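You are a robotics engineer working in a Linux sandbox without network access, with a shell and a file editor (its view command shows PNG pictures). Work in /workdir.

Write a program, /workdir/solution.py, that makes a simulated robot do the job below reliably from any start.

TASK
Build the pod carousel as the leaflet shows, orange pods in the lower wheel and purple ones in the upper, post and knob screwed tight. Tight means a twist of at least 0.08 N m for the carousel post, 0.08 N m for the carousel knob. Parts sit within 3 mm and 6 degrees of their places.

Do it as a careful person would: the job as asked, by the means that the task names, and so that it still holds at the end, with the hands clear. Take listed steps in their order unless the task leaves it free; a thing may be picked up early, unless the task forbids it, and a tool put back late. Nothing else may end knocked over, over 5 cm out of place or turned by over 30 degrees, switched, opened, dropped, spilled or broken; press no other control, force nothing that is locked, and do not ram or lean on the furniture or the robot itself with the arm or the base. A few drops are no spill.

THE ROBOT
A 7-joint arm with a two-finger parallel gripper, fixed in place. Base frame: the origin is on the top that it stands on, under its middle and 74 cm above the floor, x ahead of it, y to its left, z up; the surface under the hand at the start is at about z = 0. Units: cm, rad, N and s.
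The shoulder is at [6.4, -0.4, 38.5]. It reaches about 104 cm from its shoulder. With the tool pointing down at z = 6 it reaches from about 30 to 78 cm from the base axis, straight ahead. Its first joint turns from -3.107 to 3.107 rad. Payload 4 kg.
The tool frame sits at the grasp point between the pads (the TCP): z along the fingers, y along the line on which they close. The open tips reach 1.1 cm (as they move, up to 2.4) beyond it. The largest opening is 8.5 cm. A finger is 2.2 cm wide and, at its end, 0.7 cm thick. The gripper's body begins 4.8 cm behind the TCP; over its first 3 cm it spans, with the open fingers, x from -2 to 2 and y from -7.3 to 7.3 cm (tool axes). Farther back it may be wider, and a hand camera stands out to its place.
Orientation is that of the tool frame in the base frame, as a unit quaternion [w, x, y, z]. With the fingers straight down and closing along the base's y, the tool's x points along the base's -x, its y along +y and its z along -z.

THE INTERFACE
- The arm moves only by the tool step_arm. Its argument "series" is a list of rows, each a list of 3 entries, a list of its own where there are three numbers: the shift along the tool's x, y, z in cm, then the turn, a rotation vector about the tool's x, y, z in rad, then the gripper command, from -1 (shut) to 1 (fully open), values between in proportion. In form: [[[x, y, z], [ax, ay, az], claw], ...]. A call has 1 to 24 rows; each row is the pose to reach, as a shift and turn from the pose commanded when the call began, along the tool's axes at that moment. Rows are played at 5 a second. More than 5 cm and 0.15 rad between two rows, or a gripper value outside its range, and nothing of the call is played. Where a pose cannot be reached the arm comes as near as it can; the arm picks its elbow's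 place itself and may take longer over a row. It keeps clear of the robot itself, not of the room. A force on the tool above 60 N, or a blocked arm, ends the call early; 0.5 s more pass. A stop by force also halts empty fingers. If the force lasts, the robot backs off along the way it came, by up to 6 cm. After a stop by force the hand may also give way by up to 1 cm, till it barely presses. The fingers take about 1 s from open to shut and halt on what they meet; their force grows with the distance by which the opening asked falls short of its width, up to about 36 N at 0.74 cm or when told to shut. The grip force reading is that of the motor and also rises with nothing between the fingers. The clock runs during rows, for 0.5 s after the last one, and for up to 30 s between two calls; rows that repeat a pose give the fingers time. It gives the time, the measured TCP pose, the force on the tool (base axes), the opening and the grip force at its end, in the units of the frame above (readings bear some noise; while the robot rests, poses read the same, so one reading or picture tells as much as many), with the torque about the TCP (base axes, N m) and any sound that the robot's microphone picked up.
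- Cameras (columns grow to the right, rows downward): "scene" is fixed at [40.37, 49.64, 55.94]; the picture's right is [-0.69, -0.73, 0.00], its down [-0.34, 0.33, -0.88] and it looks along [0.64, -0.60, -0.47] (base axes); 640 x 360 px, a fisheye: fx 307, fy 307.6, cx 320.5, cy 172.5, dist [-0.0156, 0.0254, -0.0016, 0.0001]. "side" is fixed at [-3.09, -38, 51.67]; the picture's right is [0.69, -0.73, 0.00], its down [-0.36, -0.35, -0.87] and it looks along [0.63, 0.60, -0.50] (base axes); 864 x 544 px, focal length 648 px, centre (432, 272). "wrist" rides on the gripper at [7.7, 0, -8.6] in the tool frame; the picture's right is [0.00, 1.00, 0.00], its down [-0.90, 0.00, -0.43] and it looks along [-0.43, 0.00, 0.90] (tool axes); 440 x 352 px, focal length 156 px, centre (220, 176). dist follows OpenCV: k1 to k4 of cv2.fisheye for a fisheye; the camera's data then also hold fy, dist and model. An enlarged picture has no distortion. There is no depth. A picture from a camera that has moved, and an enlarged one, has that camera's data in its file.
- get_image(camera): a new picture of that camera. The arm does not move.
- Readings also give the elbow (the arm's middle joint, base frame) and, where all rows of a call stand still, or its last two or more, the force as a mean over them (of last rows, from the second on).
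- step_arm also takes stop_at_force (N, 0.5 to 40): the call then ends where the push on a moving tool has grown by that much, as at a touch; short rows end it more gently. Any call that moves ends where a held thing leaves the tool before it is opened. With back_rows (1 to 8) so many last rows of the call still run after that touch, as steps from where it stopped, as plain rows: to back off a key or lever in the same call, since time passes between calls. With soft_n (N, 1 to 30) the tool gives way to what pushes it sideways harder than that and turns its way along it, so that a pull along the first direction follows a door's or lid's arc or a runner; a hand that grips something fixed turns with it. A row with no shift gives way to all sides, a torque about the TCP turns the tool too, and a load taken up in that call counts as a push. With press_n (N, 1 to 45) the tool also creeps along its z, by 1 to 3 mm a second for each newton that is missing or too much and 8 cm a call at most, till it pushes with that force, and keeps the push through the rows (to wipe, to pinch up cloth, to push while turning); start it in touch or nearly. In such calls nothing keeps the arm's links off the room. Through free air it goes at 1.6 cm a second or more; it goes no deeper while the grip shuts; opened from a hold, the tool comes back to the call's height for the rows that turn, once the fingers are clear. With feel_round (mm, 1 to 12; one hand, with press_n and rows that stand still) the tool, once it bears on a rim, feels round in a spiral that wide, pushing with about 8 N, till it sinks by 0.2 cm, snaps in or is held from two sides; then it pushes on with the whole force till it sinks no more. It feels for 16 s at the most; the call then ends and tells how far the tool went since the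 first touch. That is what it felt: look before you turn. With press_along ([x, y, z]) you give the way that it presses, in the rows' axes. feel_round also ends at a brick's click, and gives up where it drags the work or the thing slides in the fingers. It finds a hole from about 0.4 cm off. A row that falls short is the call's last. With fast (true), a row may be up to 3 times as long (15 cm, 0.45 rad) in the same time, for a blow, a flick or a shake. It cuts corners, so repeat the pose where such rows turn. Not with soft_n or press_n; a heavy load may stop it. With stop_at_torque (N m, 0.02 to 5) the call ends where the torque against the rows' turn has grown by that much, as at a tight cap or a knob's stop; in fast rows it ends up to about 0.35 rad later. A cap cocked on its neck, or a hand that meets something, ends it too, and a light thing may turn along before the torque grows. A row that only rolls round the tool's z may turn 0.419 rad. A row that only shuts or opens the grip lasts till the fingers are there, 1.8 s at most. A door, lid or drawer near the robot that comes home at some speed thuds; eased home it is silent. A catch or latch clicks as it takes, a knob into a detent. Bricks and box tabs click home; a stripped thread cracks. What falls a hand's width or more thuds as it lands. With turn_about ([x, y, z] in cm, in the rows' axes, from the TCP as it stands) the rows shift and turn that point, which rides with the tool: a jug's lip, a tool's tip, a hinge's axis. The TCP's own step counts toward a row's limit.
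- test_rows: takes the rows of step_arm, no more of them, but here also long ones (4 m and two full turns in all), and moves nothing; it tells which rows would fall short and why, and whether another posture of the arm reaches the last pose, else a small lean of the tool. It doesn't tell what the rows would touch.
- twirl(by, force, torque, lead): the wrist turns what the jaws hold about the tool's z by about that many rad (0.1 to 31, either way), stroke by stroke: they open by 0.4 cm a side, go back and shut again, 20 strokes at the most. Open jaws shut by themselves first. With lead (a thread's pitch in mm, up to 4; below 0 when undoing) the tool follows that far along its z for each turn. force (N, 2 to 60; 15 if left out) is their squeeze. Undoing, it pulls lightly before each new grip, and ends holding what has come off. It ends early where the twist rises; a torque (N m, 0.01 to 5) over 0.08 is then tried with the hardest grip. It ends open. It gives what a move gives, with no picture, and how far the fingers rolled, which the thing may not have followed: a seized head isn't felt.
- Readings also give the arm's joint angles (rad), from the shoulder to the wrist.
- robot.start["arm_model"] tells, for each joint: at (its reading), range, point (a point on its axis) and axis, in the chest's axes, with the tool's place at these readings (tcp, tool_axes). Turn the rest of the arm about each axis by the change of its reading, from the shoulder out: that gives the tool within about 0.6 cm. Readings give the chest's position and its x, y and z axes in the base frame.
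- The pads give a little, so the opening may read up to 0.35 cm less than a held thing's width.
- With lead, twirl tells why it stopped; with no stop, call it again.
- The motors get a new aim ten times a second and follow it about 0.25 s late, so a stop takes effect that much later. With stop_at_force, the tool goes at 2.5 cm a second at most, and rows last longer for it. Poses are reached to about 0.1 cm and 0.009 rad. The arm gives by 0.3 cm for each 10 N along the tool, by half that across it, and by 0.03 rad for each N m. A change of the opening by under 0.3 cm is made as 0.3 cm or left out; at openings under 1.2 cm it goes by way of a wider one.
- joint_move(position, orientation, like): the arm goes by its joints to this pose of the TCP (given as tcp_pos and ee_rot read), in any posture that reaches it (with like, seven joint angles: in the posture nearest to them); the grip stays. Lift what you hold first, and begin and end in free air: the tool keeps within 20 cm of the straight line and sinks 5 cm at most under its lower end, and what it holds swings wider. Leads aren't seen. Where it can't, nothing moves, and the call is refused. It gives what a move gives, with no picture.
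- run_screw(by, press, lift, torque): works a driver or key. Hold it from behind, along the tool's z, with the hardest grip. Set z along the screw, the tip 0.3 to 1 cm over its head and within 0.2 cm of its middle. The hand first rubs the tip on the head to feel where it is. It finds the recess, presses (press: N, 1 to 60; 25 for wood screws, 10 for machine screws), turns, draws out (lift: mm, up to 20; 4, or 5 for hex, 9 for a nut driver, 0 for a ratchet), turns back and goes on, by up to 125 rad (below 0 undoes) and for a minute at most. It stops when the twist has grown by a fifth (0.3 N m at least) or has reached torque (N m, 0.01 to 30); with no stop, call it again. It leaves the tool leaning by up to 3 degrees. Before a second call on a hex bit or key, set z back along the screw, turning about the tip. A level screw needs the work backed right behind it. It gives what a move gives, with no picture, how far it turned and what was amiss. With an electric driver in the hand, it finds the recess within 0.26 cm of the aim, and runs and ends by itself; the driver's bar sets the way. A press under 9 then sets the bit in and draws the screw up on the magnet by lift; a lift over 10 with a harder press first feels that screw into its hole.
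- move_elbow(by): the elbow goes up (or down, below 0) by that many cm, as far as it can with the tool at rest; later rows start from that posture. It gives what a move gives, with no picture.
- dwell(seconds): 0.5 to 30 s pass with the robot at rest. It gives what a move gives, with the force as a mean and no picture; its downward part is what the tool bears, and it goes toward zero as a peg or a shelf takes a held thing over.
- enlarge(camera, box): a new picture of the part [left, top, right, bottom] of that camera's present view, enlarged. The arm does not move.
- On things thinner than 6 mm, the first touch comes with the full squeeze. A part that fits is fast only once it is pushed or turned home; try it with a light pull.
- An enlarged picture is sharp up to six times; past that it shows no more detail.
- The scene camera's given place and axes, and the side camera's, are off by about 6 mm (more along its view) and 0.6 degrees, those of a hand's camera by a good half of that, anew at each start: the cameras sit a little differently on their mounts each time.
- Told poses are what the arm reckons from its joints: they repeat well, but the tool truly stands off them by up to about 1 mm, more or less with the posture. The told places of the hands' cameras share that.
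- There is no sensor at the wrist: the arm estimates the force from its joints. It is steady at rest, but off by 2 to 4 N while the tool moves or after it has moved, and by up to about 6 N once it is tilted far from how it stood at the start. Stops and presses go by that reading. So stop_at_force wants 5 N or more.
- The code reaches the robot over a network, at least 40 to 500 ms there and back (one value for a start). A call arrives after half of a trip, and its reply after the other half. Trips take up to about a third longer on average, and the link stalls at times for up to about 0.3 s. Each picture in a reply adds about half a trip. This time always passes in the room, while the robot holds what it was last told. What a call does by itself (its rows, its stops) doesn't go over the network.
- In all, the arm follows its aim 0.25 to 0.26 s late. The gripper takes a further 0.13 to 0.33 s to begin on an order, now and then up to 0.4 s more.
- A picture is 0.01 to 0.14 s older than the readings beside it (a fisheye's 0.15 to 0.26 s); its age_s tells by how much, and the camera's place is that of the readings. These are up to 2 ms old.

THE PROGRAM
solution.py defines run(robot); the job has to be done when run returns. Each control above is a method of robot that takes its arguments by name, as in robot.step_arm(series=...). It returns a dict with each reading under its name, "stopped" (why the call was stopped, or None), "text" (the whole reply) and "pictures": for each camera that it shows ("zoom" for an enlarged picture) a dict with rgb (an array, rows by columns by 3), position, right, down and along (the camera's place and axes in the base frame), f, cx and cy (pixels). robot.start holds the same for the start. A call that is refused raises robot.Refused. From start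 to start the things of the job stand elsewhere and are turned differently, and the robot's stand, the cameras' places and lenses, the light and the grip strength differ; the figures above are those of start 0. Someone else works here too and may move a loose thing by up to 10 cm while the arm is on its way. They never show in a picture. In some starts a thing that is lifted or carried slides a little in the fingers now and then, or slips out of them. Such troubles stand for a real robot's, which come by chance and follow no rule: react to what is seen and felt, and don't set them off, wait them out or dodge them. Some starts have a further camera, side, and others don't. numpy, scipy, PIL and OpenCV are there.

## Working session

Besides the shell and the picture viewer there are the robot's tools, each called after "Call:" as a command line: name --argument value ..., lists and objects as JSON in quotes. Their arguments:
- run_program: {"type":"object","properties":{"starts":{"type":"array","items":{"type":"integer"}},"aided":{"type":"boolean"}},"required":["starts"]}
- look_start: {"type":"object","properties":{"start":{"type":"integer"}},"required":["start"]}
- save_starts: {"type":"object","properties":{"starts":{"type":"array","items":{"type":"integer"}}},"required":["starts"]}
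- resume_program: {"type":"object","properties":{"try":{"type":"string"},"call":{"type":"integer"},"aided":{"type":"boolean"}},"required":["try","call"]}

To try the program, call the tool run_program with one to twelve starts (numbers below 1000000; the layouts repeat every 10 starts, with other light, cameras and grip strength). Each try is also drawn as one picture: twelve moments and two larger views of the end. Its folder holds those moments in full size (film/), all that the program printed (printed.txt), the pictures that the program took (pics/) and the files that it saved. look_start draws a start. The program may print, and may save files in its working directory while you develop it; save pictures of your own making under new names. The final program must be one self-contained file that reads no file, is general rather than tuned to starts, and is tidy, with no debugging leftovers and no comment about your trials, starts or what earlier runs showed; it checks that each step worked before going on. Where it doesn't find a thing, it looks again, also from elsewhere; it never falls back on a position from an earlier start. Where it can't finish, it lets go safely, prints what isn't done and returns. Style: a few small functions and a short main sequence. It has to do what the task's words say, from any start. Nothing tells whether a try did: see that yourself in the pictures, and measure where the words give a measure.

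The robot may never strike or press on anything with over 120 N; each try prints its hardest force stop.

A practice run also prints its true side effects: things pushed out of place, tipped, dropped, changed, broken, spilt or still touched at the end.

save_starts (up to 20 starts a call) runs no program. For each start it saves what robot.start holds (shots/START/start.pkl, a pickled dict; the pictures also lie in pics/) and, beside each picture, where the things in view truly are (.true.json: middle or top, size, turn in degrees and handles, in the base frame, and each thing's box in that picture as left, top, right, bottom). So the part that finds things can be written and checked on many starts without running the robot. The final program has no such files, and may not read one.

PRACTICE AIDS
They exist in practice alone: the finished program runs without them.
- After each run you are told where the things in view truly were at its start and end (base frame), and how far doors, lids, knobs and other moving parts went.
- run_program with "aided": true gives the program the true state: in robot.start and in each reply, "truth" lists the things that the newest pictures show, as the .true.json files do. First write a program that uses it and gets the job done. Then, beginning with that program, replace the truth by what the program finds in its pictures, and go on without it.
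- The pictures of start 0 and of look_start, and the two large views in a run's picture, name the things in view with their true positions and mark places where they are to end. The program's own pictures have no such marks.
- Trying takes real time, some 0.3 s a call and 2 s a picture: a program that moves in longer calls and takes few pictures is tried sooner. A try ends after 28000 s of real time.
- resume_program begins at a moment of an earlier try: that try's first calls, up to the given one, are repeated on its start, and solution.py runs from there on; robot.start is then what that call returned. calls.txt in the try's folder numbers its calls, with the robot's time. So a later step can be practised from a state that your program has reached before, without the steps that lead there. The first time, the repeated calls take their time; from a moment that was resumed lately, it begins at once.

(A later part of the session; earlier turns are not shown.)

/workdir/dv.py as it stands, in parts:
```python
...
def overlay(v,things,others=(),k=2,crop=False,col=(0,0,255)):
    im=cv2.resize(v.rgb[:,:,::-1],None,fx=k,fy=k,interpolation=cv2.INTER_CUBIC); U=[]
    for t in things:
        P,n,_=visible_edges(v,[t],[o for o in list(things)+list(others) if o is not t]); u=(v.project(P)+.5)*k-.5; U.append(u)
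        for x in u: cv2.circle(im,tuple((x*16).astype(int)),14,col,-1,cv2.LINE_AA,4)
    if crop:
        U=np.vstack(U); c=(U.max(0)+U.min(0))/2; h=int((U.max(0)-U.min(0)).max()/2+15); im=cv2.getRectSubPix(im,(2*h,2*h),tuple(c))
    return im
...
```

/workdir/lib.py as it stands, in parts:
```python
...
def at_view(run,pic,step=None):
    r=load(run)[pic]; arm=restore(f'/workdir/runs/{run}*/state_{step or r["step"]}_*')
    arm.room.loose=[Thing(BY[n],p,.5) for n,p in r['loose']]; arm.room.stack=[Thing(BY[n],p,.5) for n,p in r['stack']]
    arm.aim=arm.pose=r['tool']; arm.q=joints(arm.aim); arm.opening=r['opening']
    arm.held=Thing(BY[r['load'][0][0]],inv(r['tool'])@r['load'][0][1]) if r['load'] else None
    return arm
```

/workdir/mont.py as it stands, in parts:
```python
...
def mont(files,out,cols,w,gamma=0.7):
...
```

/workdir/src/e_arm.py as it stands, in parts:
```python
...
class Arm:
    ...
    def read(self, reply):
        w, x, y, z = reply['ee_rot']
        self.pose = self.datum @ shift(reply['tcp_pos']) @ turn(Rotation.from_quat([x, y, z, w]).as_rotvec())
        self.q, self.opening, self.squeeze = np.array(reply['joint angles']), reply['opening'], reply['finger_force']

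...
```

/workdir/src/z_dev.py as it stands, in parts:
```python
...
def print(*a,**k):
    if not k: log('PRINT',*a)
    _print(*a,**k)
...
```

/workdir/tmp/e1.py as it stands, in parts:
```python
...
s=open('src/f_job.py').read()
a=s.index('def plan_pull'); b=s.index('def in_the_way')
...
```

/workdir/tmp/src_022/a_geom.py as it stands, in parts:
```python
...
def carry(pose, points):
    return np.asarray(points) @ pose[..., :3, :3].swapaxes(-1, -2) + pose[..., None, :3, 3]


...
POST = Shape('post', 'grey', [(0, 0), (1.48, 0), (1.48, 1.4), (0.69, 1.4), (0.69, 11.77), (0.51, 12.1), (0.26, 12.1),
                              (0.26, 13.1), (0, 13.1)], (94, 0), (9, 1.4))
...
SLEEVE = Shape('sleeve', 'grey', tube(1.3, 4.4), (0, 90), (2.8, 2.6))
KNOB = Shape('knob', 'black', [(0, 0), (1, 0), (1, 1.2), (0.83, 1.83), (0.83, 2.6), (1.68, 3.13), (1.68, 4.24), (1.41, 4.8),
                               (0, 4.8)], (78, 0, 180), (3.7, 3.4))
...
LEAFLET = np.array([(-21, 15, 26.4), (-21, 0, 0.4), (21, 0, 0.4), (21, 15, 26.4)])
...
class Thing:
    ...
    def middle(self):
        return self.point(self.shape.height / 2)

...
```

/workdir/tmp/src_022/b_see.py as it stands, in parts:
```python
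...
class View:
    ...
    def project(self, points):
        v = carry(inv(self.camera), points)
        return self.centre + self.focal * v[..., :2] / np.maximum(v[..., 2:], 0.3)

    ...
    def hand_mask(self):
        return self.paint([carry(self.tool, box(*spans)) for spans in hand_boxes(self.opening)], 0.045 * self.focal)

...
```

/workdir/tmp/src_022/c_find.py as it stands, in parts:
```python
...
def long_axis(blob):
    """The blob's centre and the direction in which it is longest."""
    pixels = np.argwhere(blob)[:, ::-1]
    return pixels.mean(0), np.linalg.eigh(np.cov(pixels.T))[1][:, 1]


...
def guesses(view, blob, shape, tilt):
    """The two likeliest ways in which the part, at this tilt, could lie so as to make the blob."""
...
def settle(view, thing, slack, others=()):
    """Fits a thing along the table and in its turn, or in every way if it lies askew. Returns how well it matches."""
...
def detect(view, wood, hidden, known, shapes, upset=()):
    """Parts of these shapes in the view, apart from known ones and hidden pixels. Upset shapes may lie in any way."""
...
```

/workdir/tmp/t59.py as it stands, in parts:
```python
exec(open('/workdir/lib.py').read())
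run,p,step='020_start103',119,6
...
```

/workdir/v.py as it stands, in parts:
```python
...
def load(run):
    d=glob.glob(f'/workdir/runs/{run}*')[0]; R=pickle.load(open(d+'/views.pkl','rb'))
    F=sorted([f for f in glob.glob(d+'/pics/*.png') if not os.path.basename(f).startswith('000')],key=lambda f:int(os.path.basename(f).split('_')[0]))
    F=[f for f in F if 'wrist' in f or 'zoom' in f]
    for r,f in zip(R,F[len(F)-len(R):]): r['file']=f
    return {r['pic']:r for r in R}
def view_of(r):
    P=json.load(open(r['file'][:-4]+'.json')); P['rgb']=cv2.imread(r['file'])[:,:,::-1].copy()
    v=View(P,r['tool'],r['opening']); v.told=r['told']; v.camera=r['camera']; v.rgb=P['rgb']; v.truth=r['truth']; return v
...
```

```bash
cd /workdir && export OMP_NUM_THREADS=1 && python - <<'E'
import re
L=open('runs/022_start116/trace.txt').read().split('\n')
for l in L:
    if not l: continue
    n=int(l.split()[0])
    if 60<=n<=245 and ' . joint' not in l and 'look_round' not in l: print(re.sub(' +',' ',l)[:170])
E
```

```text
60 128 measure 0.41
61 128 measure 0.41
61 128 = check_hold 0.00 pic27 hold [0.89 0. 1.48] axis [ 0.81 -0. -0.59] err[-0.06 -0.14 -0.15] tilt 0/1
62 146 . step_ stop_at_force=10 p [49.77 32.99 9.25] F [-0.6 -0.2 -1.4] o 1.4 g 31.7 
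62 146 = bring ([50.5 34.5 0. ] yaw64 lean180, False) 
62 146 check_hold
63 146 measure 0.45
64 146 measure 0.41
64 146 = check_hold 0.00 pic29 hold [0.89 0. 1.48] axis [ 0.81 -0. -0.59] err[-0.1 -0.06 -0.14] tilt 0/1
64 146 bring
64 146 = bring ([50.5 34.5 0. ] yaw64 lean180, True) 
64 146 lower [50.5 34.5 0. ] yaw64 lean180 -1.00 7
65 161 . step_ stop_at_force=7 p [49.74 32.96 7.47] F [-1.1 -0.5 -0.7] o 1.4 g 31.5 
66 164 . step_ stop_at_force=6 p [49.76 32.96 6.73] F [-1. -1.5 2.1] o 1.4 g 31.8 stopped in row 9: the force on the tool changed by as much as was asked; the commanded p
66 164 = lower -0.10 
66 164 release 7.00
67 165 . step_ p [49.76 32.96 6.72] F [-0.7 -1. 1.3] o 2.21 g 0.1 
68 166 . step_ p [49.77 32.88 13.72] F [-2. 0.2 -2. ] o 2.21 g 0.1 
68 166 ======== advance 1 post cpu 50
68 166 in_the_way
68 166 approach post None
68 166 search post
68 166 = search <post [50.5 34.5 6.55] m0.50> 
68 166 plan_grasp <post [50.5 34.5 6.55] m0.50> 6
68 166 = plan_grasp [50.5 34.5 10.35] yaw34 lean0 o3.0 
69 169 . step_ p [49.77 32.97 20.11] F [-0.5 0.6 0.1] o 2.21 g 0.1 
73 177 . step_ p [50.51 34.5 17.49] F [-0.7 0.7 0. ] o 2.21 g 0.2 
74 178 . step_ p [50.49 34.47 17.46] F [-0.9 -0.4 0.2] o 2.99 g 0.0 
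74 178 confirm <post [50.5 34.5 6.55] m0.50>
76 178 = confirm <post [50.53 34.54 6.55] m0.55> pic31 m0.55 err[-0.07 -0.06 0.05] tilt 0/0
76 178 plan_grasp <post [50.53 34.54 6.55] m0.55> 6
76 178 = plan_grasp [50.53 34.54 10.35] yaw35 lean0 o3.0 
76 178 = approach (<post [50.53 34.54 6.55] m0.55>, [50.53 34.54 10.35] yaw35 lean0 o3.0) 
76 178 take <post [50.53 34.54 6.55] m0.55> [50.53 34.54 10.35] yaw35 lean0 o3.0
77 183 . step_ stop_at_force=7 p [50.57 34.54 14.46] F [-0.2 1.4 1.6] o 2.99 g 0.0 
78 185 . step_ stop_at_force=7 p [50.52 34.46 10.44] F [-1.2 0.5 0.4] o 2.99 g 0.0 
79 187 . step_ p [50.52 34.48 10.48] F [-1.4 0.8 0.6] o 1.4 g 32.2 
80 187 . step_ p [50.51 34.46 12.94] F [-0.1 1.1 -1.1] o 1.4 g 32.1 
80 187 mount
80 187 bring
81 189 TRUTH carousel post [42.1, 31.0, 1.3] tilt 92 nearest known [31.9, -1.0, 1.1]
81 189 TRUTH carousel knob [42.8, 28.3, 1.5] tilt 77 nearest known [43.0, 27.8, 1.5]
81 189 . step_ p [50.58 34.56 20.19] F [-0.9 0.8 -0.6] o 0.0 g 25.4 stopped in row 3: the held thing left the tool; the commanded pose is now the measured one ## stopped 
81 189 !! bring Retry the post left the fingers
81 189 !! mount Retry the post left the fingers
81 189 PRINT Trying again: the post left the fingers
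81 189 ======== advance 1 post cpu 53
81 189 look_after <post [50.61 34.59 16.26] m0.00>
82 190 ======== advance 1 post cpu 53
82 190 in_the_way
82 190 approach post None
82 190 search post
91 212 = search <post [43.91 31.35 1.12] m0.33> 
91 212 plan_grasp <post [43.91 31.35 1.12] m0.33> 6
91 212 = plan_grasp [46.42 32.29 2.8 ] yaw20 lean-10 o3.0 
93 221 . step_ p [46.4 32.25 9.9 ] F [-1. 1.7 0.9] o 2.99 g 0.1 
93 221 confirm <post [43.91 31.35 1.12] m0.33>
95 221 = confirm None pic39 m0.22 
95 221 examine <post [43.91 31.35 1.12] m0.33> ()
96 225 confirm <post [43.91 31.35 1.12] m0.33>
98 225 = confirm None pic41 m0.25 
99 233 confirm <post [43.91 31.35 1.12] m0.33>
101 233 = confirm None pic43 m0.15 
101 233 search post
174 374 !! search Retry no post was found
174 374 !! approach Retry no post was found
174 374 PRINT Trying again: no post was found
174 374 ======== advance 1 post cpu 134
174 374 in_the_way
174 374 approach post None
174 374 search post
182 393 = search <post [41.96 30.9 1.12] m0.60> 
182 393 plan_grasp <post [41.96 30.9 1.12] m0.60> 6
182 393 = plan_grasp [41.84 30.85 2.87] yaw22 lean30 o3.0 
184 404 confirm <post [41.96 30.9 1.12] m0.60>
186 404 = confirm <post [41.82 30.85 1.12] m0.43> pic91 m0.43 err[-0.18 -0.05 0.02] tilt 94/94
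186 404 plan_grasp <post [41.82 30.85 1.12] m0.43> 6
186 404 = plan_grasp [41.7 30.8 2.87] yaw22 lean30 o3.0 
186 404 = approach (<post [41.82 30.85 1.12] m0.43>, [41.7 30.8 2.87] yaw22 lean30 o3.0) 
186 404 take <post [41.82 30.85 1.12] m0.43> [41.7 30.8 2.87] yaw22 lean30 o3.0
187 408 . step_ stop_at_force=7 p [41.7 30.85 7. ] F [ 1.5 -2.2 -0.9] o 2.99 g 0.1 
188 411 TRUTH carousel knob [42.6, 27.8, 1.5] tilt 77 nearest known [42.8, 28.3, 1.5]
188 411 . step_ stop_at_force=7 p [41.77 30.82 3.84] F [-0.8 -0.1 -1.8] o 2.99 g 0.1 stopped in row 2: the force on the tool changed by as much as was asked; the commande
189 412 . step_ p [41.67 30.77 9.99] F [ 0.5 0.2 -2.7] o 2.99 g 0.1 
189 412 !! take Retry the fingers missed the post
189 412 PRINT Trying again: the fingers missed the post
189 412 ======== advance 1 post cpu 142
189 412 in_the_way
189 412 approach post None
189 412 search post
189 412 = search <post [41.82 30.85 1.12] m0.43> 
189 412 plan_grasp <post [41.82 30.85 1.12] m0.43> 6
189 412 = plan_grasp [43.83 31.68 2.78] yaw22 lean40 o3.0 
190 414 confirm <post [41.82 30.85 1.12] m0.43>
192 414 = confirm <post [41.76 30.8 1.12] m0.53> pic93 m0.53 err[-0.24 -0.1 0.02] tilt 94/94
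192 414 plan_grasp <post [41.76 30.8 1.12] m0.53> 6
192 414 = plan_grasp [43.77 31.63 2.78] yaw22 lean40 o3.0 
192 414 = approach (<post [41.76 30.8 1.12] m0.53>, [43.77 31.63 2.78] yaw22 lean40 o3.0) 
192 414 take <post [41.76 30.8 1.12] m0.53> [43.77 31.63 2.78] yaw22 lean40 o3.0
193 418 . step_ stop_at_force=7 p [43.79 31.64 6.94] F [ 0.8 -1.2 -1.1] o 2.99 g 0.0 
194 420 . step_ stop_at_force=7 p [43.74 31.61 2.89] F [-0.3 -1.8 -0.6] o 2.99 g 0.1 
195 422 . step_ p [43.75 31.63 2.91] F [-1.1 -1.6 -0.7] o 1.4 g 31.7 
196 422 . step_ p [43.78 31.63 5.4 ] F [ 1.2 -1.6 -3.1] o 1.4 g 31.6 
196 422 set_aside
196 422 bring
197 424 . step_ p [43.73 31.69 20.21] F [-1.7 -1. -3.3] o 1.4 g 31.6 
200 432 check_hold
201 432 measure 0.33
202 432 measure 0.32
202 432 = check_hold 0.00 pic95 hold [-2.71 0. -0.11] axis [-0.81 -0. -0.58] err[ 0.04 -0.2 0. ] tilt 0/0
203 447 . step_ stop_at_force=10 p [57.35 36.24 6.92] F [-2.3 2. -1.5] o 1.4 g 32.1 
203 447 = bring ([56.5 37.5 0. ] yaw-56 lean180, False) 
203 447 check_hold
204 447 measure 0.34
205 447 measure 0.32
205 447 = check_hold 0.00 pic97 hold [-2.71 0. -0.11] axis [-0.81 -0. -0.58] err[ 0.02 -0.21 0.04] tilt 0/0
205 447 bring
205 447 = bring ([56.5 37.5 0. ] yaw-56 lean180, True) 
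205 447 lower [56.5 37.5 0. ] yaw-56 lean180 -1.00 7
206 461 . step_ stop_at_force=7 p [57.31 36.22 5.06] F [-2.5 2.4 0.6] o 1.4 g 31.7 
207 463 . step_ stop_at_force=6 p [57.38 36.28 4.45] F [-3.4 -0.8 2.2] o 1.4 g 31.8 stopped in row 8: the force on the tool changed by as much as was asked; the commanded
207 463 = lower 0.03 
207 463 release 7.00
208 464 . step_ p [57.38 36.28 4.45] F [-3.4 -0.8 1.7] o 2.21 g 0.0 
209 466 . step_ p [57.33 36.3 11.44] F [-2.6 1.9 0.6] o 2.21 g 0.0 
209 466 ======== advance 1 post cpu 165
209 466 in_the_way
209 466 approach post None
209 466 search post
209 466 = search <post [56.5 37.5 6.55] m0.50> 
209 466 plan_grasp <post [56.5 37.5 6.55] m0.50> 6
209 466 = plan_grasp [56.5 37.5 10.35] yaw-11 lean0 o3.0 
210 468 . step_ p [57.23 36.25 20.12] F [-2.1 0.9 1.1] o 2.21 g 0.0 
213 473 . step_ p [56.5 37.49 17.59] F [-1. 1.3 -0.1] o 2.21 g 0.1 
214 474 . step_ p [56.47 37.47 17.46] F [-1.3 1.4 0.4] o 2.99 g 0.0 
214 474 confirm <post [56.5 37.5 6.55] m0.50>
216 474 = confirm <post [56.41 37.66 6.55] m0.54> pic99 m0.54 err[-0.09 -0.04 0.05] tilt 0/0
216 474 plan_grasp <post [56.41 37.66 6.55] m0.54> 6
216 474 = plan_grasp [56.41 37.66 10.35] yaw-15 lean0 o3.0 
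216 474 = approach (<post [56.41 37.66 6.55] m0.54>, [56.41 37.66 10.35] yaw-15 lean0 o3.0) 
216 474 take <post [56.41 37.66 6.55] m0.54> [56.41 37.66 10.35] yaw-15 lean0 o3.0
217 478 . step_ stop_at_force=7 p [56.43 37.64 14.42] F [-0.6 -0.9 1.5] o 2.99 g 0.2 
218 480 . step_ stop_at_force=7 p [56.4 37.63 10.4 ] F [0.2 0.6 0.4] o 2.99 g 0.0 
219 481 . step_ p [56.41 37.64 10.44] F [0.3 0.9 0.5] o 1.4 g 31.7 
220 482 . step_ p [56.35 37.69 13.01] F [ 0.2 -0.3 -1.3] o 1.4 g 31.5 
220 482 mount
220 482 bring
221 484 . step_ p [56.35 37.58 20.17] F [-2.3 1.7 -1.2] o 1.4 g 31.6 
223 487 check_hold
224 487 measure 0.58
224 487 = check_hold 0.00 pic100 hold [0. 0. 3.75] axis [-0. 0. -1.] err[-0.08 0.01 0.03] tilt 0/0
225 492 . step_ stop_at_force=10 p [52.18 11.14 14.68] F [-1.3 0. -0.9] o 1.4 g 32.0 
225 492 = bring ([52.2 11.18 1.85] yaw-29 lean180, False) 
225 492 check_hold
226 492 measure 0.55
226 492 = check_hold 0.00 pic101 hold [0. 0. 3.75] axis [-0. 0. -1.] err[-0.11 0.04 -0.01] tilt 0/0
226 492 carousel_in_place
227 492 = carousel_in_place True pic102 m0.71 [52.2 11.18] err[-0.1 -0.02 0. ] tilt 0/0
227 492 bring
227 492 = bring ([52.2 11.18 1.85] yaw-29 lean180, True) 
227 492 insert [52.2 11.18 1.85] yaw-29 lean180 [0. 0. 0.]
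228 496 . step_ p [52.21 11.16 13.64] F [-2.4 -0.4 -2. ] o 1.4 g 32.0 
228 496 lower [52.2 11.18 1.85] yaw-29 lean180 0.10 7
229 497 . step_ stop_at_force=7 p [52.21 11.15 12.93] F [-0.7 -1.5 -1.7] o 1.4 g 32.0 
230 499 . step_ stop_at_force=6 p [52.22 11.18 12.75] F [ 0. -3.1 -0.5] o 1.4 g 31.4 stopped in row 5: the force on the tool changed by as much as was asked; the commande
230 499 = lower 0.46 
230 499 = insert True 
230 499 screw
231 560 . twirl by=31 force=20 torque=0.15 lead=1.25 p [52.26 11.2 12.38] F [-2.2 0.7 0.1] o 2.21 g 0.0 rolled 15.359 torque: [-0.12, -0.32, 0.01] strokes: 6
232 626 . twirl by=31 force=20 torque=0.15 lead=1.25 p [52.28 11.1 12.19] F [-0.5 -1.4 -0.7] o 2.21 g 0.0 the twist at the wrist rose to the torque asked for rolled 9.547
233 627 . step_ p [52.28 11.1 12.19] F [-0.6 -1.4 -0.7] o 2.99 g 0.1 
234 628 . step_ p [52.24 11.07 19.23] F [-0.3 0.2 -0.2] o 2.99 g 0.0 
234 628 inspect
234 628 locate_carousel ()
236 630 = locate_carousel pic103 m0.62 [52.13 11.1 ] err[-0.17 -0. -0. ] tilt 0/0
236 630 shows post 0.61 err[-0.17 -0. -0. ] tilt 0/0
236 630 ======== advance 2 bearing cpu 173
236 630 in_the_way
236 630 approach bearing None
236 630 search bearing
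236 630 = search <bearing [89.41 11.97 0.6 ] m0.68> 
236 630 plan_grasp <bearing [89.41 11.97 0.6 ] m0.68> 6
236 630 examine <bearing [89.41 11.97 0.6 ] m0.68> ()
238 634 confirm <bearing [89.41 11.97 0.6 ] m0.68>
240 634 = confirm <bearing [89.17 12.11 0.6 ] m0.64> pic105 m0.64 err[-0.23 0.11 -0. ] tilt 0/0
240 634 = examine <bearing [89.17 12.11 0.6 ] m0.64> 
240 634 plan_grasp <bearing [89.17 12.11 0.6 ] m0.64> 12
240 634 examine <bearing [89.17 12.11 0.6 ] m0.64> ([83.64 14.07 20.68])
241 638 confirm <bearing [89.17 12.11 0.6 ] m0.64>
243 638 = confirm <bearing [89.21 12.15 0.6 ] m0.55> pic107 m0.55 err[-0.19 0.15 -0. ] tilt 0/0
243 638 = examine <bearing [89.21 12.15 0.6 ] m0.55> 
243 638 plan_grasp <bearing [89.21 12.15 0.6 ] m0.55> 24
243 638 = plan_grasp [88.46 12.78 2.41] yaw-39 lean55 o4.7 
245 644 . step_ p [88.48 12.73 9.59] F [-1.3 -1.2 -0.4] o 4.67 g 0.1 
245 644 confirm <bearing [89.21 12.15 0.6 ] m0.55>
```

```bash
cd /workdir && export OMP_NUM_THREADS=1 && cat > tmp/t62.py <<'E'
exec(open('/workdir/lib.py').read())
for d in sorted(glob.glob('/workdir/runs/022*')):
    R=load(d.split('/')[-1]); last=None
    for p,r in R.items():
        for t in r['truth']:
            if 'leaflet' in t['name']:
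                if last is not None and norm(np.subtract(t['centre'],last[0]))>0.09: print(d[-3:],last,p,r['n'],t['centre'])
                last=(t['centre'],p,r['n'])
E
python tmp/t62.py; python v.py 022_start116 4 470 32n 33n 36b 37b 38n 39 41 43 88b 89b 91 93
```

```text
116 ([73.6, -9.6, 13.3], 109, 247) 110 255 [73.6, -10.1, 13.3]
```

View /workdir/tmp/a.png

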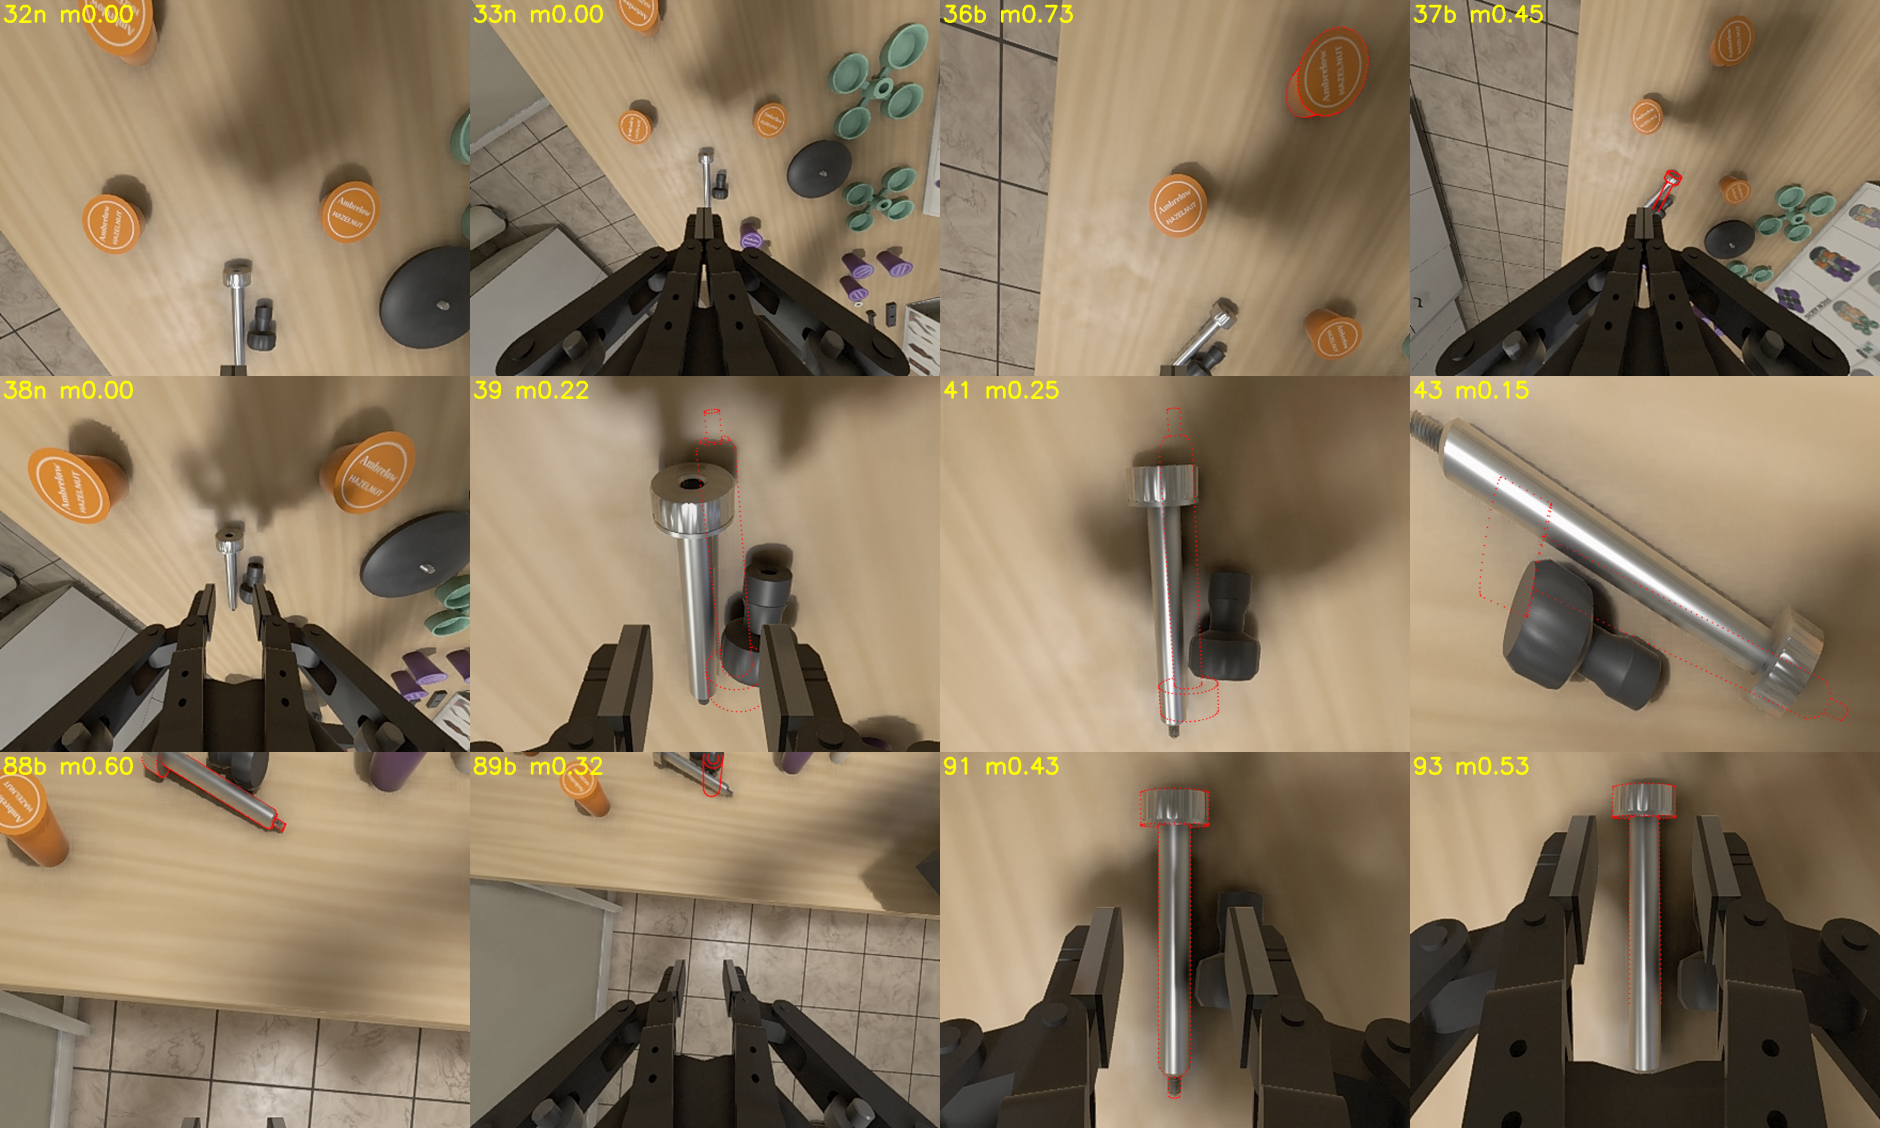

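```bash
cd /workdir && export OMP_NUM_THREADS=1 && cat > tmp/t63.py <<'E'
exec(open('/workdir/lib.py').read())
R=load('022_start116'); ims=[]
_ex=explain
def explain(view,blob,wanted,wood,tint):
    r=_ex(view,blob,wanted,wood,tint)
    if V: print('   blob',blob.sum(),long_axis(blob)[0].round(),[ (s.name,t,[round(settle(view,g,.3),2) for g in guesses(view,blob,s,t)]) for s,t in wanted if guesses(view,blob,s,t)], r and r.shape.name)
    B.append(blob); return r
for p in map(int,sys.argv[1:]):
    r=R[p]; v=view_of(r); B=[]; V=1; print(p)
    F=detect(v,r['wood'],v.hand_mask(),[],[POST,KNOB,SLEEVE],{POST})
    print('  ->',[(t.shape.name,t.middle.round(1),round(t.match,2)) for t in F])
    im=overlay(v,F,k=2)
    for b in B: cv2.drawContours(im,[c*2 for c in cv2.findContours(b.astype(np.uint8),cv2.RETR_LIST,cv2.CHAIN_APPROX_NONE)[0]],-1,(0,255,0),1)
    ims.append(im)
mont(ims,'/workdir/tmp/a.png',3,620)
E
python tmp/t63.py 37 38 40 41 42 43 | cut -c1-230
```

```text
37
   blob 1897 [361. 199.] [] None
   blob 1676 [302.  39.] [] None
   blob 879 [222. 108.] [] None
   blob 684 [304. 177.] [] None
   blob 51 [239. 188.] [] None
   blob 77 [ 37. 214.] [] None
   blob 259 [302. 214.] [] None
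   blob 5291 [ 16. 229.] [] None
   blob 2887 [ 19. 264.] [] None
   blob 2404 [ 12. 187.] [] None
   blob 135 [240. 175.] [('post', 94, [0.43, 0.4]), ('knob', 78, [0.38, 0.33]), ('sleeve', 0, [0.36])] post
   blob 6193 [412. 240.] [] None
   blob 3103 [412. 265.] [] None
   blob 3090 [412. 214.] [] None
   blob 43 [240. 189.] [('sleeve', 0, [0.43])] sleeve
   blob 180 [301. 215.] [] None
   blob 87 [292. 215.] [] None
   blob 93 [310. 215.] [] None
   blob 36822 [ 70. 125.] [] None
   blob 17669 [ 60. 193.] [] None
   blob 19139 [80. 62.] [] None
   blob 325 [189. 136.] [('post', 94, [0.17, 0.12])] None
   blob 189 [183. 133.] [('post', 94, [0.15, 0.18]), ('post', 0, [0.09]), ('sleeve', 0, [0.09])] None
   blob 136 [199. 139.] [('post', 94, [0.22, 0.14]), ('post', 0, [0.17]), ('sleeve', 0, [0.12])] None
   blob 272 [239. 179.] [('post', 94, [0.37, 0.43]), ('post', 0, [0.21])] post
   blob 5934 [412. 239.] [] None
   blob 2770 [415. 269.] [] None
   blob 3164 [409. 213.] [] None
   blob 32 [345. 188.] [] None
   blob 275 [302. 214.] [] None
   blob 134 [293. 214.] [] None
   blob 141 [310. 214.] [] None
  -> [('post', array([43.7, 31.1,  1.1]), 0.41), ('sleeve', array([44.5, 30.3,  2.2]), 0.43), ('post', array([43.1, 29.7,  1.1]), 0.45)]
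38
   blob 1557 [423. 217.] [] None
   blob 337 [433. 270.] [] None
   blob 204 [405. 273.] [] None
   blob 5237 [345.  89.] [] None
   blob 5070 [73. 99.] [] None
   blob 4238 [403. 164.] [] None
   blob 5469 [393. 168.] [] None
   blob 2703 [371. 180.] [] None
   blob 2766 [414. 157.] [] None
   blob 595 [216. 179.] [('post', 94, [0.47, 0.32]), ('post', 0, [0.25]), ('knob', 78, [0.36, 0.37]), ('sleeve', 0, [0.38])] post
   blob 4017 [ 39. 247.] [] None
   blob 2023 [ 19. 267.] [] None
   blob 1994 [ 59. 227.] [] None
   blob 664 [183. 135.] [('post', 94, [0.1, 0.07]), ('post', 0, [0.11]), ('sleeve', 0, [0.13])] None
   blob 337 [177. 139.] [('post', 94, [0.09]), ('sleeve', 0, [0.15])] None
   blob 327 [190. 131.] [('sleeve', 0, [0.15])] None
   blob 5719 [393. 169.] [] None
   blob 2838 [371. 181.] [] None
   blob 2881 [414. 157.] [] None
   blob 3017 [ 30. 174.] [] None
   blob 1755 [ 13. 167.] [] None
   blob 1262 [ 54. 185.] [] None
   blob 1262 [220. 180.] [('post', 94, [0.47]), ('post', 0, [0.24])] post
   blob 617 [222. 194.] [('post', 94, [0.26, 0.22]), ('post', 0, [0.24]), ('sleeve', 0, [0.4])] None
   blob 191 [234. 179.] [('post', 94, [0.26]), ('sleeve', 0, [0.39])] None
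   blob 5153 [ 36. 242.] [] None
   blob 2589 [ 18. 260.] [] None
   blob 2564 [ 55. 223.] [] None
   blob 133 [434. 301.] [] None
  -> [('post', array([42.1, 30.8,  1.1]), 0.47), ('post', array([42.1, 30.8,  1.1]), 0.47)]
40
   blob 736 [430.  42.] [] None
   blob 733 [428. 159.] [] None
   blob 699 [427. 198.] [] None
   blob 908 [420. 260.] [] None
   blob 190 [419. 287.] [] None
   blob 3747 [91. 29.] [] None
   blob 2978 [321.  23.] [] None
   blob 6974 [390. 115.] [] None
   blob 654 [232. 145.] [('knob', 78, [0.43, 0.61])] knob
   blob 66 [  4. 199.] [] None
   blob 6790 [389. 115.] [] None
   blob 3404 [370. 131.] [] None
   blob 3386 [409.  98.] [] None
   blob 493 [13. 95.] [('sleeve', 0, [0.14])] None
   blob 244 [  6. 100.] [] None
   blob 249 [20. 90.] [('sleeve', 0, [0.11])] None
   blob 1002 [221. 135.] [('post', 94, [0.3])] None
   blob 561 [225. 156.] [('post', 0, [0.4]), ('knob', 78, [0.36, 0.35])] knob
   blob 441 [216. 109.] [('post', 94, [0.35, 0.25]), ('post', 0, [0.31]), ('knob', 78, [0.3, 0.3])] post
   blob 85 [  4. 201.] [] None
   blob 2942 [ 33. 256.] [] None
   blob 1507 [ 16. 272.] [] None
   blob 1435 [ 51. 239.] [] None
   blob 11042 [ 47. 161.] [] None
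   blob 5701 [ 68. 189.] [] None
   blob 5341 [ 24. 131.] [] None
   blob 7091 [390. 114.] [] None
   blob 3549 [371. 131.] [] None
   blob 3542 [409.  98.] [] None
   blob 2205 [223. 143.] [] None
   blob 1226 [224. 161.] [] None
   blob 979 [221. 120.] [('post', 94, [0.25])] None
   blob 286 [217. 174.] [('post', 94, [0.13, 0.12]), ('post', 0, [0.17]), ('sleeve', 0, [0.25])] None
   blob 3579 [ 31. 252.] [] None
   blob 1841 [ 15. 268.] [] None
   blob 1738 [ 49. 236.] [] None
  -> [('knob', array([42.8, 28.2,  1.5]), 0.61), ('knob', array([41.2, 28.5,  1.5]), 0.37), ('post', array([43.2, 31.2,  1.1]), 0.35)]
41
   blob 5690 [235. 203.] [] None
   blob 1275 [269. 209.] [] None
   blob 5006 [213. 189.] [('post', 94, [0.54, 0.18])] post
   blob 590 [266. 210.] [('sleeve', 0, [0.22])] None
   blob 1509 [265. 268.] [('post', 94, [0.16, 0.1]), ('post', 0, [0.18]), ('knob', 78, [0.23, 0.23]), ('sleeve', 0, [0.21])] None
   blob 744 [251. 268.] [('sleeve', 0, [0.29])] None
   blob 765 [279. 269.] [('sleeve', 0, [0.22])] None
   blob 1501 [265. 268.] [('post', 94, [0.16, 0.1]), ('post', 0, [0.28]), ('knob', 78, [0.23, 0.22]), ('sleeve', 0, [0.21])] None
   blob 14039 [231. 228.] [] None
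   blob 7435 [234. 284.] [] None
   blob 1992 [258. 207.] [('post', 94, [0.14, 0.12]), ('post', 0, [0.21]), ('sleeve', 0, [0.3])] None
   blob 5296 [261. 250.] [('post', 94, [0.18, 0.21]), ('post', 0, [0.27])] None
   blob 752 [189. 311.] [('sleeve', 0, [0.18])] None
  -> [('post', array([41.9, 30.8,  1.1]), 0.54)]
42
   blob 1177 [122. 196.] [] None
   blob 354 [220. 204.] [] None
   blob 2652 [59. 85.] [] None
   blob 1194 [ 34. 195.] [] None
   blob 2479 [390.  16.] [] None
   blob 2148 [412. 110.] [] None
   blob 890 [243. 162.] [] None
   blob 305 [318. 211.] [] None
   blob 860 [191.  74.] [('knob', 78, [0.59, 0.54])] knob
   blob 1515 [168. 173.] [] None
   blob 2047 [196.  63.] [] None
   blob 1099 [179.  51.] [('knob', 78, [0.3, 0.31])] None
   blob 555 [228.  72.] [('post', 94, [0.31, 0.26]), ('knob', 78, [0.24])] None
   blob 1202 [201.  54.] [('post', 94, [0.31, 0.22])] None
   blob 238 [  7. 104.] [] None
   blob 119 [ 11. 107.] [] None
   blob 119 [  3. 100.] [] None
   blob 1411 [167. 173.] [] None
   blob 710 [156. 170.] [] None
   blob 701 [179. 176.] [] None
   blob 89 [  7. 225.] [] None
   blob 212 [161.   6.] [] None
   blob 101 [156.   7.] [] None
   blob 111 [166.   5.] [] None
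   blob 2749 [196.  62.] [] None
   blob 1423 [177.  48.] [] None
   blob 1326 [216.  76.] [] None
   blob 1684 [200.  54.] [('post', 94, [0.31, 0.2])] None
   blob 487 [ 9. 95.] [] None
   blob 268 [  8. 104.] [] None
   blob 219 [10. 84.] [] None
   blob 1563 [168. 173.] [] None
   blob 782 [156. 170.] [] None
   blob 781 [180. 176.] [] None
   blob 306 [120. 210.] [] None
   blob 113 [106. 205.] [] None
   blob 193 [129. 213.] [] None
   blob 5562 [411. 239.] [] None
   blob 2498 [418. 264.] [] None
   blob 3064 [405. 219.] [] None
   blob 152 [  9. 226.] [] None
   blob 83 [  4. 225.] [] None
   blob 69 [ 15. 228.] [] None
   blob 2611 [ 27. 262.] [] None
   blob 1293 [ 13. 276.] [] None
   blob 1318 [ 40. 248.] [] None
  -> [('knob', array([42.7, 28.3,  1.5]), 0.59)]
43
   blob 7650 [141. 224.] [('knob', 78, [0.17, 0.18])] None
   blob 2187 [341. 273.] [] None
   blob 3223 [197. 275.] [] None
   blob 12517 [197. 177.] [('post', 94, [0.47, 0.2])] post
   blob 6078 [134. 233.] [('post', 0, [0.16]), ('knob', 78, [0.17, 0.17]), ('sleeve', 0, [0.23])] None
   blob 3079 [127. 258.] [('post', 94, [0.11, 0.1]), ('post', 0, [0.15]), ('sleeve', 0, [0.23])] None
   blob 2999 [140. 207.] [('post', 0, [0.15]), ('sleeve', 0, [0.23])] None
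   blob 6061 [133. 233.] [('post', 0, [0.16]), ('knob', 78, [0.17, 0.17]), ('sleeve', 0, [0.22])] None
   blob 3033 [197. 275.] [('post', 94, [0.13]), ('sleeve', 0, [0.22])] None
   blob 1493 [183. 266.] [('sleeve', 0, [0.22])] None
   blob 1540 [211. 285.] [('sleeve', 0, [0.23])] None
   blob 687 [80.  7.] [] None
   blob 1138 [66. 36.] [] None
   blob 760 [66. 31.] [] None
   blob 26960 [182. 203.] [] None
   blob 14542 [121. 163.] [] None
   blob 4362 [186. 272.] [('post', 94, [0.1, 0.15]), ('sleeve', 0, [0.21])] None
   blob 10007 [155. 246.] [('sleeve', 0, [0.23])] None
  -> [('post', array([41.9, 30.9,  1.1]), 0.47)]
```

View /workdir/tmp/a.png

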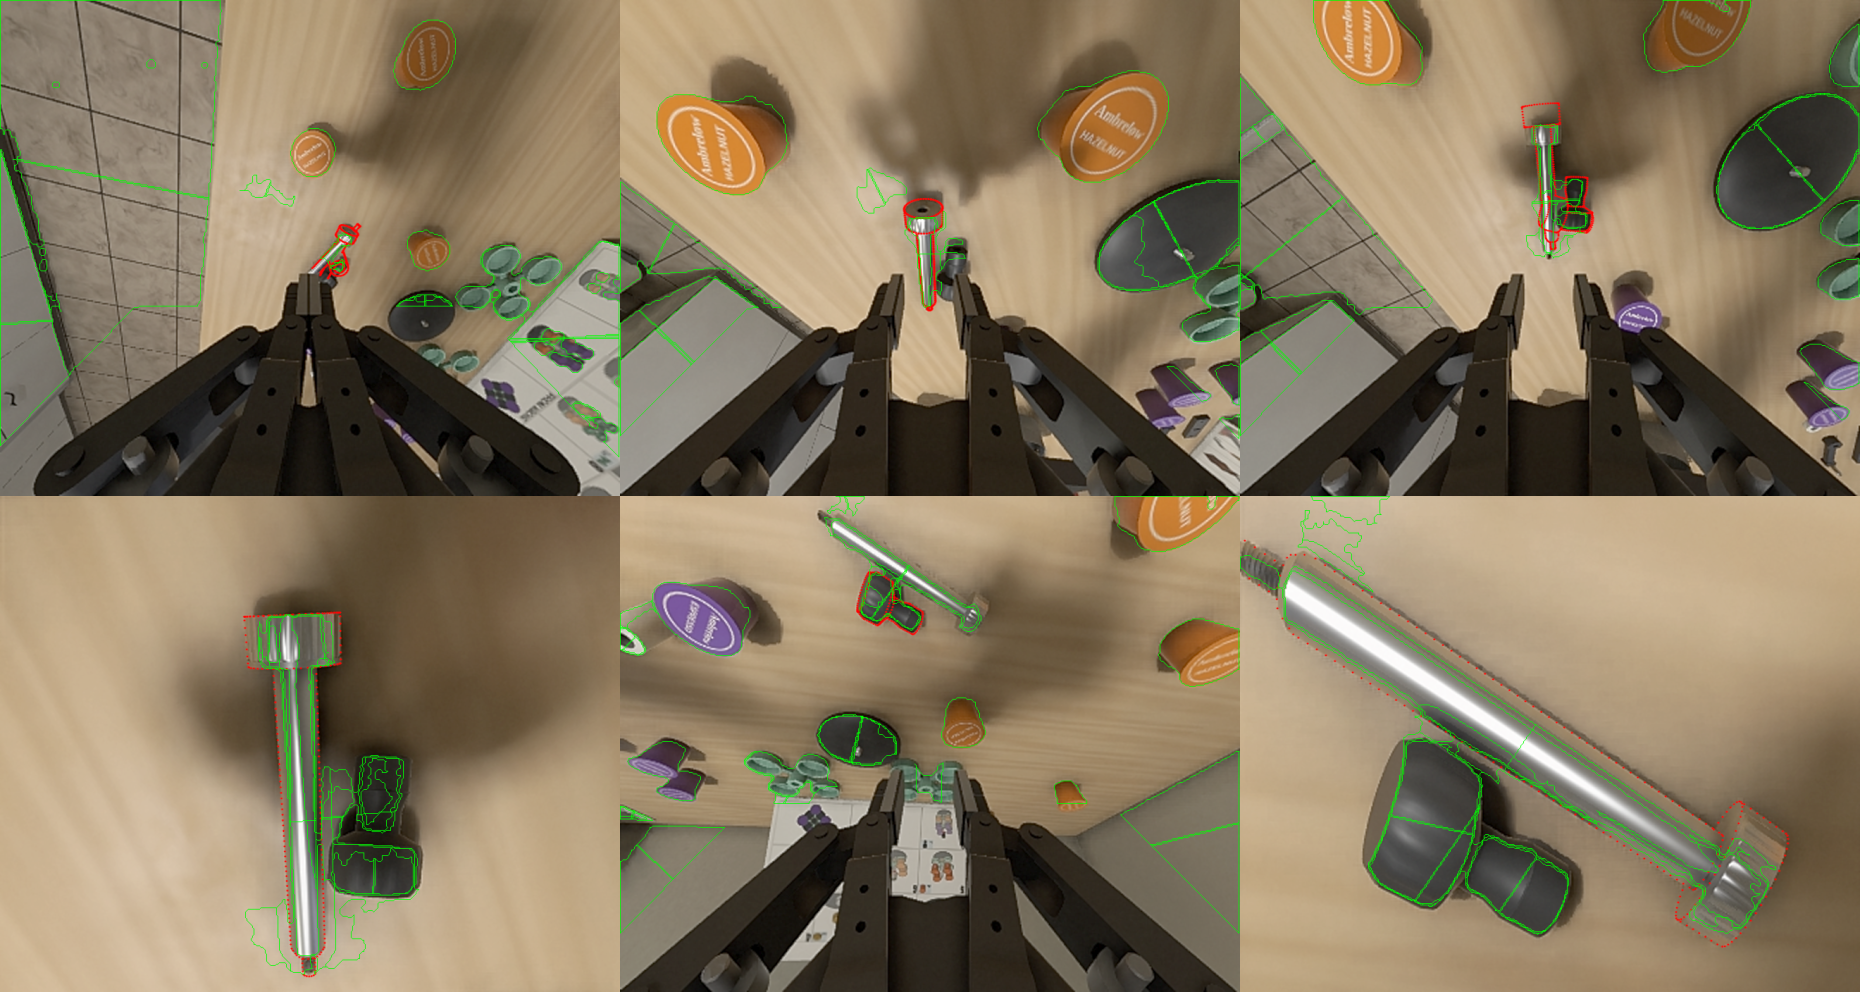

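```bash
cd /workdir && export OMP_NUM_THREADS=1 && python - <<'E'
import re
L=open('runs/022_start116/trace.txt').read().split('\n')
for l in L:
    if not l: continue
    n=int(l.split()[0])
    if 243<=n<=257: print(re.sub(' +',' ',l)[:170])
E
cat > tmp/t64.py <<'E'
exec(open('/workdir/lib.py').read())
arm=at_view('022_start116',109); R=load('022_start116'); r=R[109]
print(arm.room.leaflets,[carry(p,LEAFLET) for p in arm.room.leaflets])
print([t for t in R[110]['truth'] if 'leaflet' in t['name']])
ims=[]
for p in(104,106,108,110):
    v=view_of(R[p]); im=overlay(v,[],k=2)
    for P in arm.room.leaflets:
        C=carry(P,LEAFLET)
        for a,b in zip(C,np.roll(C,1,0)):
            Q=np.linspace(a,b,60); z=carry(inv(v.camera),Q)[:,2]; u=((v.project(Q[z>2])+.5)*2).astype(np.int32)
            if len(u)>1: cv2.polylines(im,[u],False,(0,0,255),1)
    ims.append(im)
mont(ims,'/workdir/tmp/a.png',2,700)
E
python tmp/t64.py
```

```text
243 638 = confirm <bearing [89.21 12.15 0.6 ] m0.55> pic107 m0.55 err[-0.19 0.15 -0. ] tilt 0/0
243 638 = examine <bearing [89.21 12.15 0.6 ] m0.55> 
243 638 plan_grasp <bearing [89.21 12.15 0.6 ] m0.55> 24
243 638 = plan_grasp [88.46 12.78 2.41] yaw-39 lean55 o4.7 
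244 642 . joint p [88.45 12.72 9.47] F [-0.4 1.6 -1.4] o 2.99 g 0.0 
245 644 . step_ p [88.48 12.73 9.59] F [-1.3 -1.2 -0.4] o 4.67 g 0.1 
245 644 confirm <bearing [89.21 12.15 0.6 ] m0.55>
247 644 = confirm <bearing [89.17 12.12 0.6 ] m0.68> pic109 m0.68 err[-0.23 0.12 0. ] tilt 0/0
247 644 plan_grasp <bearing [89.17 12.12 0.6 ] m0.68> 24
247 644 = plan_grasp [88.42 12.75 2.41] yaw-39 lean55 o4.7 
247 644 = approach (<bearing [89.17 12.12 0.6 ] m0.68>, [88.42 12.75 2.41] yaw-39 lean55 o4.7) 
247 644 take <bearing [89.17 12.12 0.6 ] m0.68> [88.42 12.75 2.41] yaw-39 lean55 o4.7
248 647 . step_ stop_at_force=15 p [88.45 12.77 6.53] F [ 0.1 -0.5 -1.6] o 4.67 g 0.1 
249 649 . step_ stop_at_force=15 p [88.38 12.84 2.6 ] F [1.1 1.1 2.4] o 4.67 g 0.0 
250 651 . step_ p [88.38 12.71 2.51] F [ 0.3 -2.1 0.2] o 3.8 g 31.0 
251 653 . step_ p [88.45 12.83 5.09] F [ 1.3 -3.5 -1.6] o 3.8 g 31.4 
251 653 mount
251 653 bring
252 654 . step_ p [88.41 12.76 16.21] F [ 0.2 -0.9 -1.2] o 3.8 g 31.6 
253 656 . joint p [77.28 12.55 16.17] F [-1.2 -0.9 -1.7] o 3.8 g 31.3 
254 659 . joint p [66.1 12.41 16.09] F [-0.4 0. 0.1] o 3.8 g 30.9 
254 659 check_hold
255 659 measure 0.74
255 659 = check_hold 0.00 pic110 hold [-0.88 0. 1.82] axis [ 0.82 0. -0.57] err[-0.1 0.24 0.07] tilt 0/0
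256 664 . step_ stop_at_force=10 p [66.1 12.3 9.34] F [-1. -0.5 -2.2] o 3.8 g 31.3 
257 666 . step_ p [66.06 12.28 20.18] F [ 1.4 -0.3 -1.7] o 3.8 g 31.3 
[array([[-0.713,  0.701,  0.   , 66.83 ],
       [-0.701, -0.713,  0.   , -2.67 ],
       [ 0.   ,  0.   ,  1.   ,  0.   ],
       [ 0.   ,  0.   ,  0.   ,  1.   ]])] [array([[ 92.323,   1.343,  26.4  ],
       [ 81.812,  12.045,   0.4  ],
       [ 51.848, -17.386,   0.4  ],
       [ 62.359, -28.087,  26.4  ]])]
[{'name': 'carousel leaflet', 'centre': [73.6, -10.1, 13.3], 'size': [42.0, 19.3, 26.5], 'yaw': -136.0, 'tilt': 0, 'foot_top_z': [0.0, 26.5]}]
```

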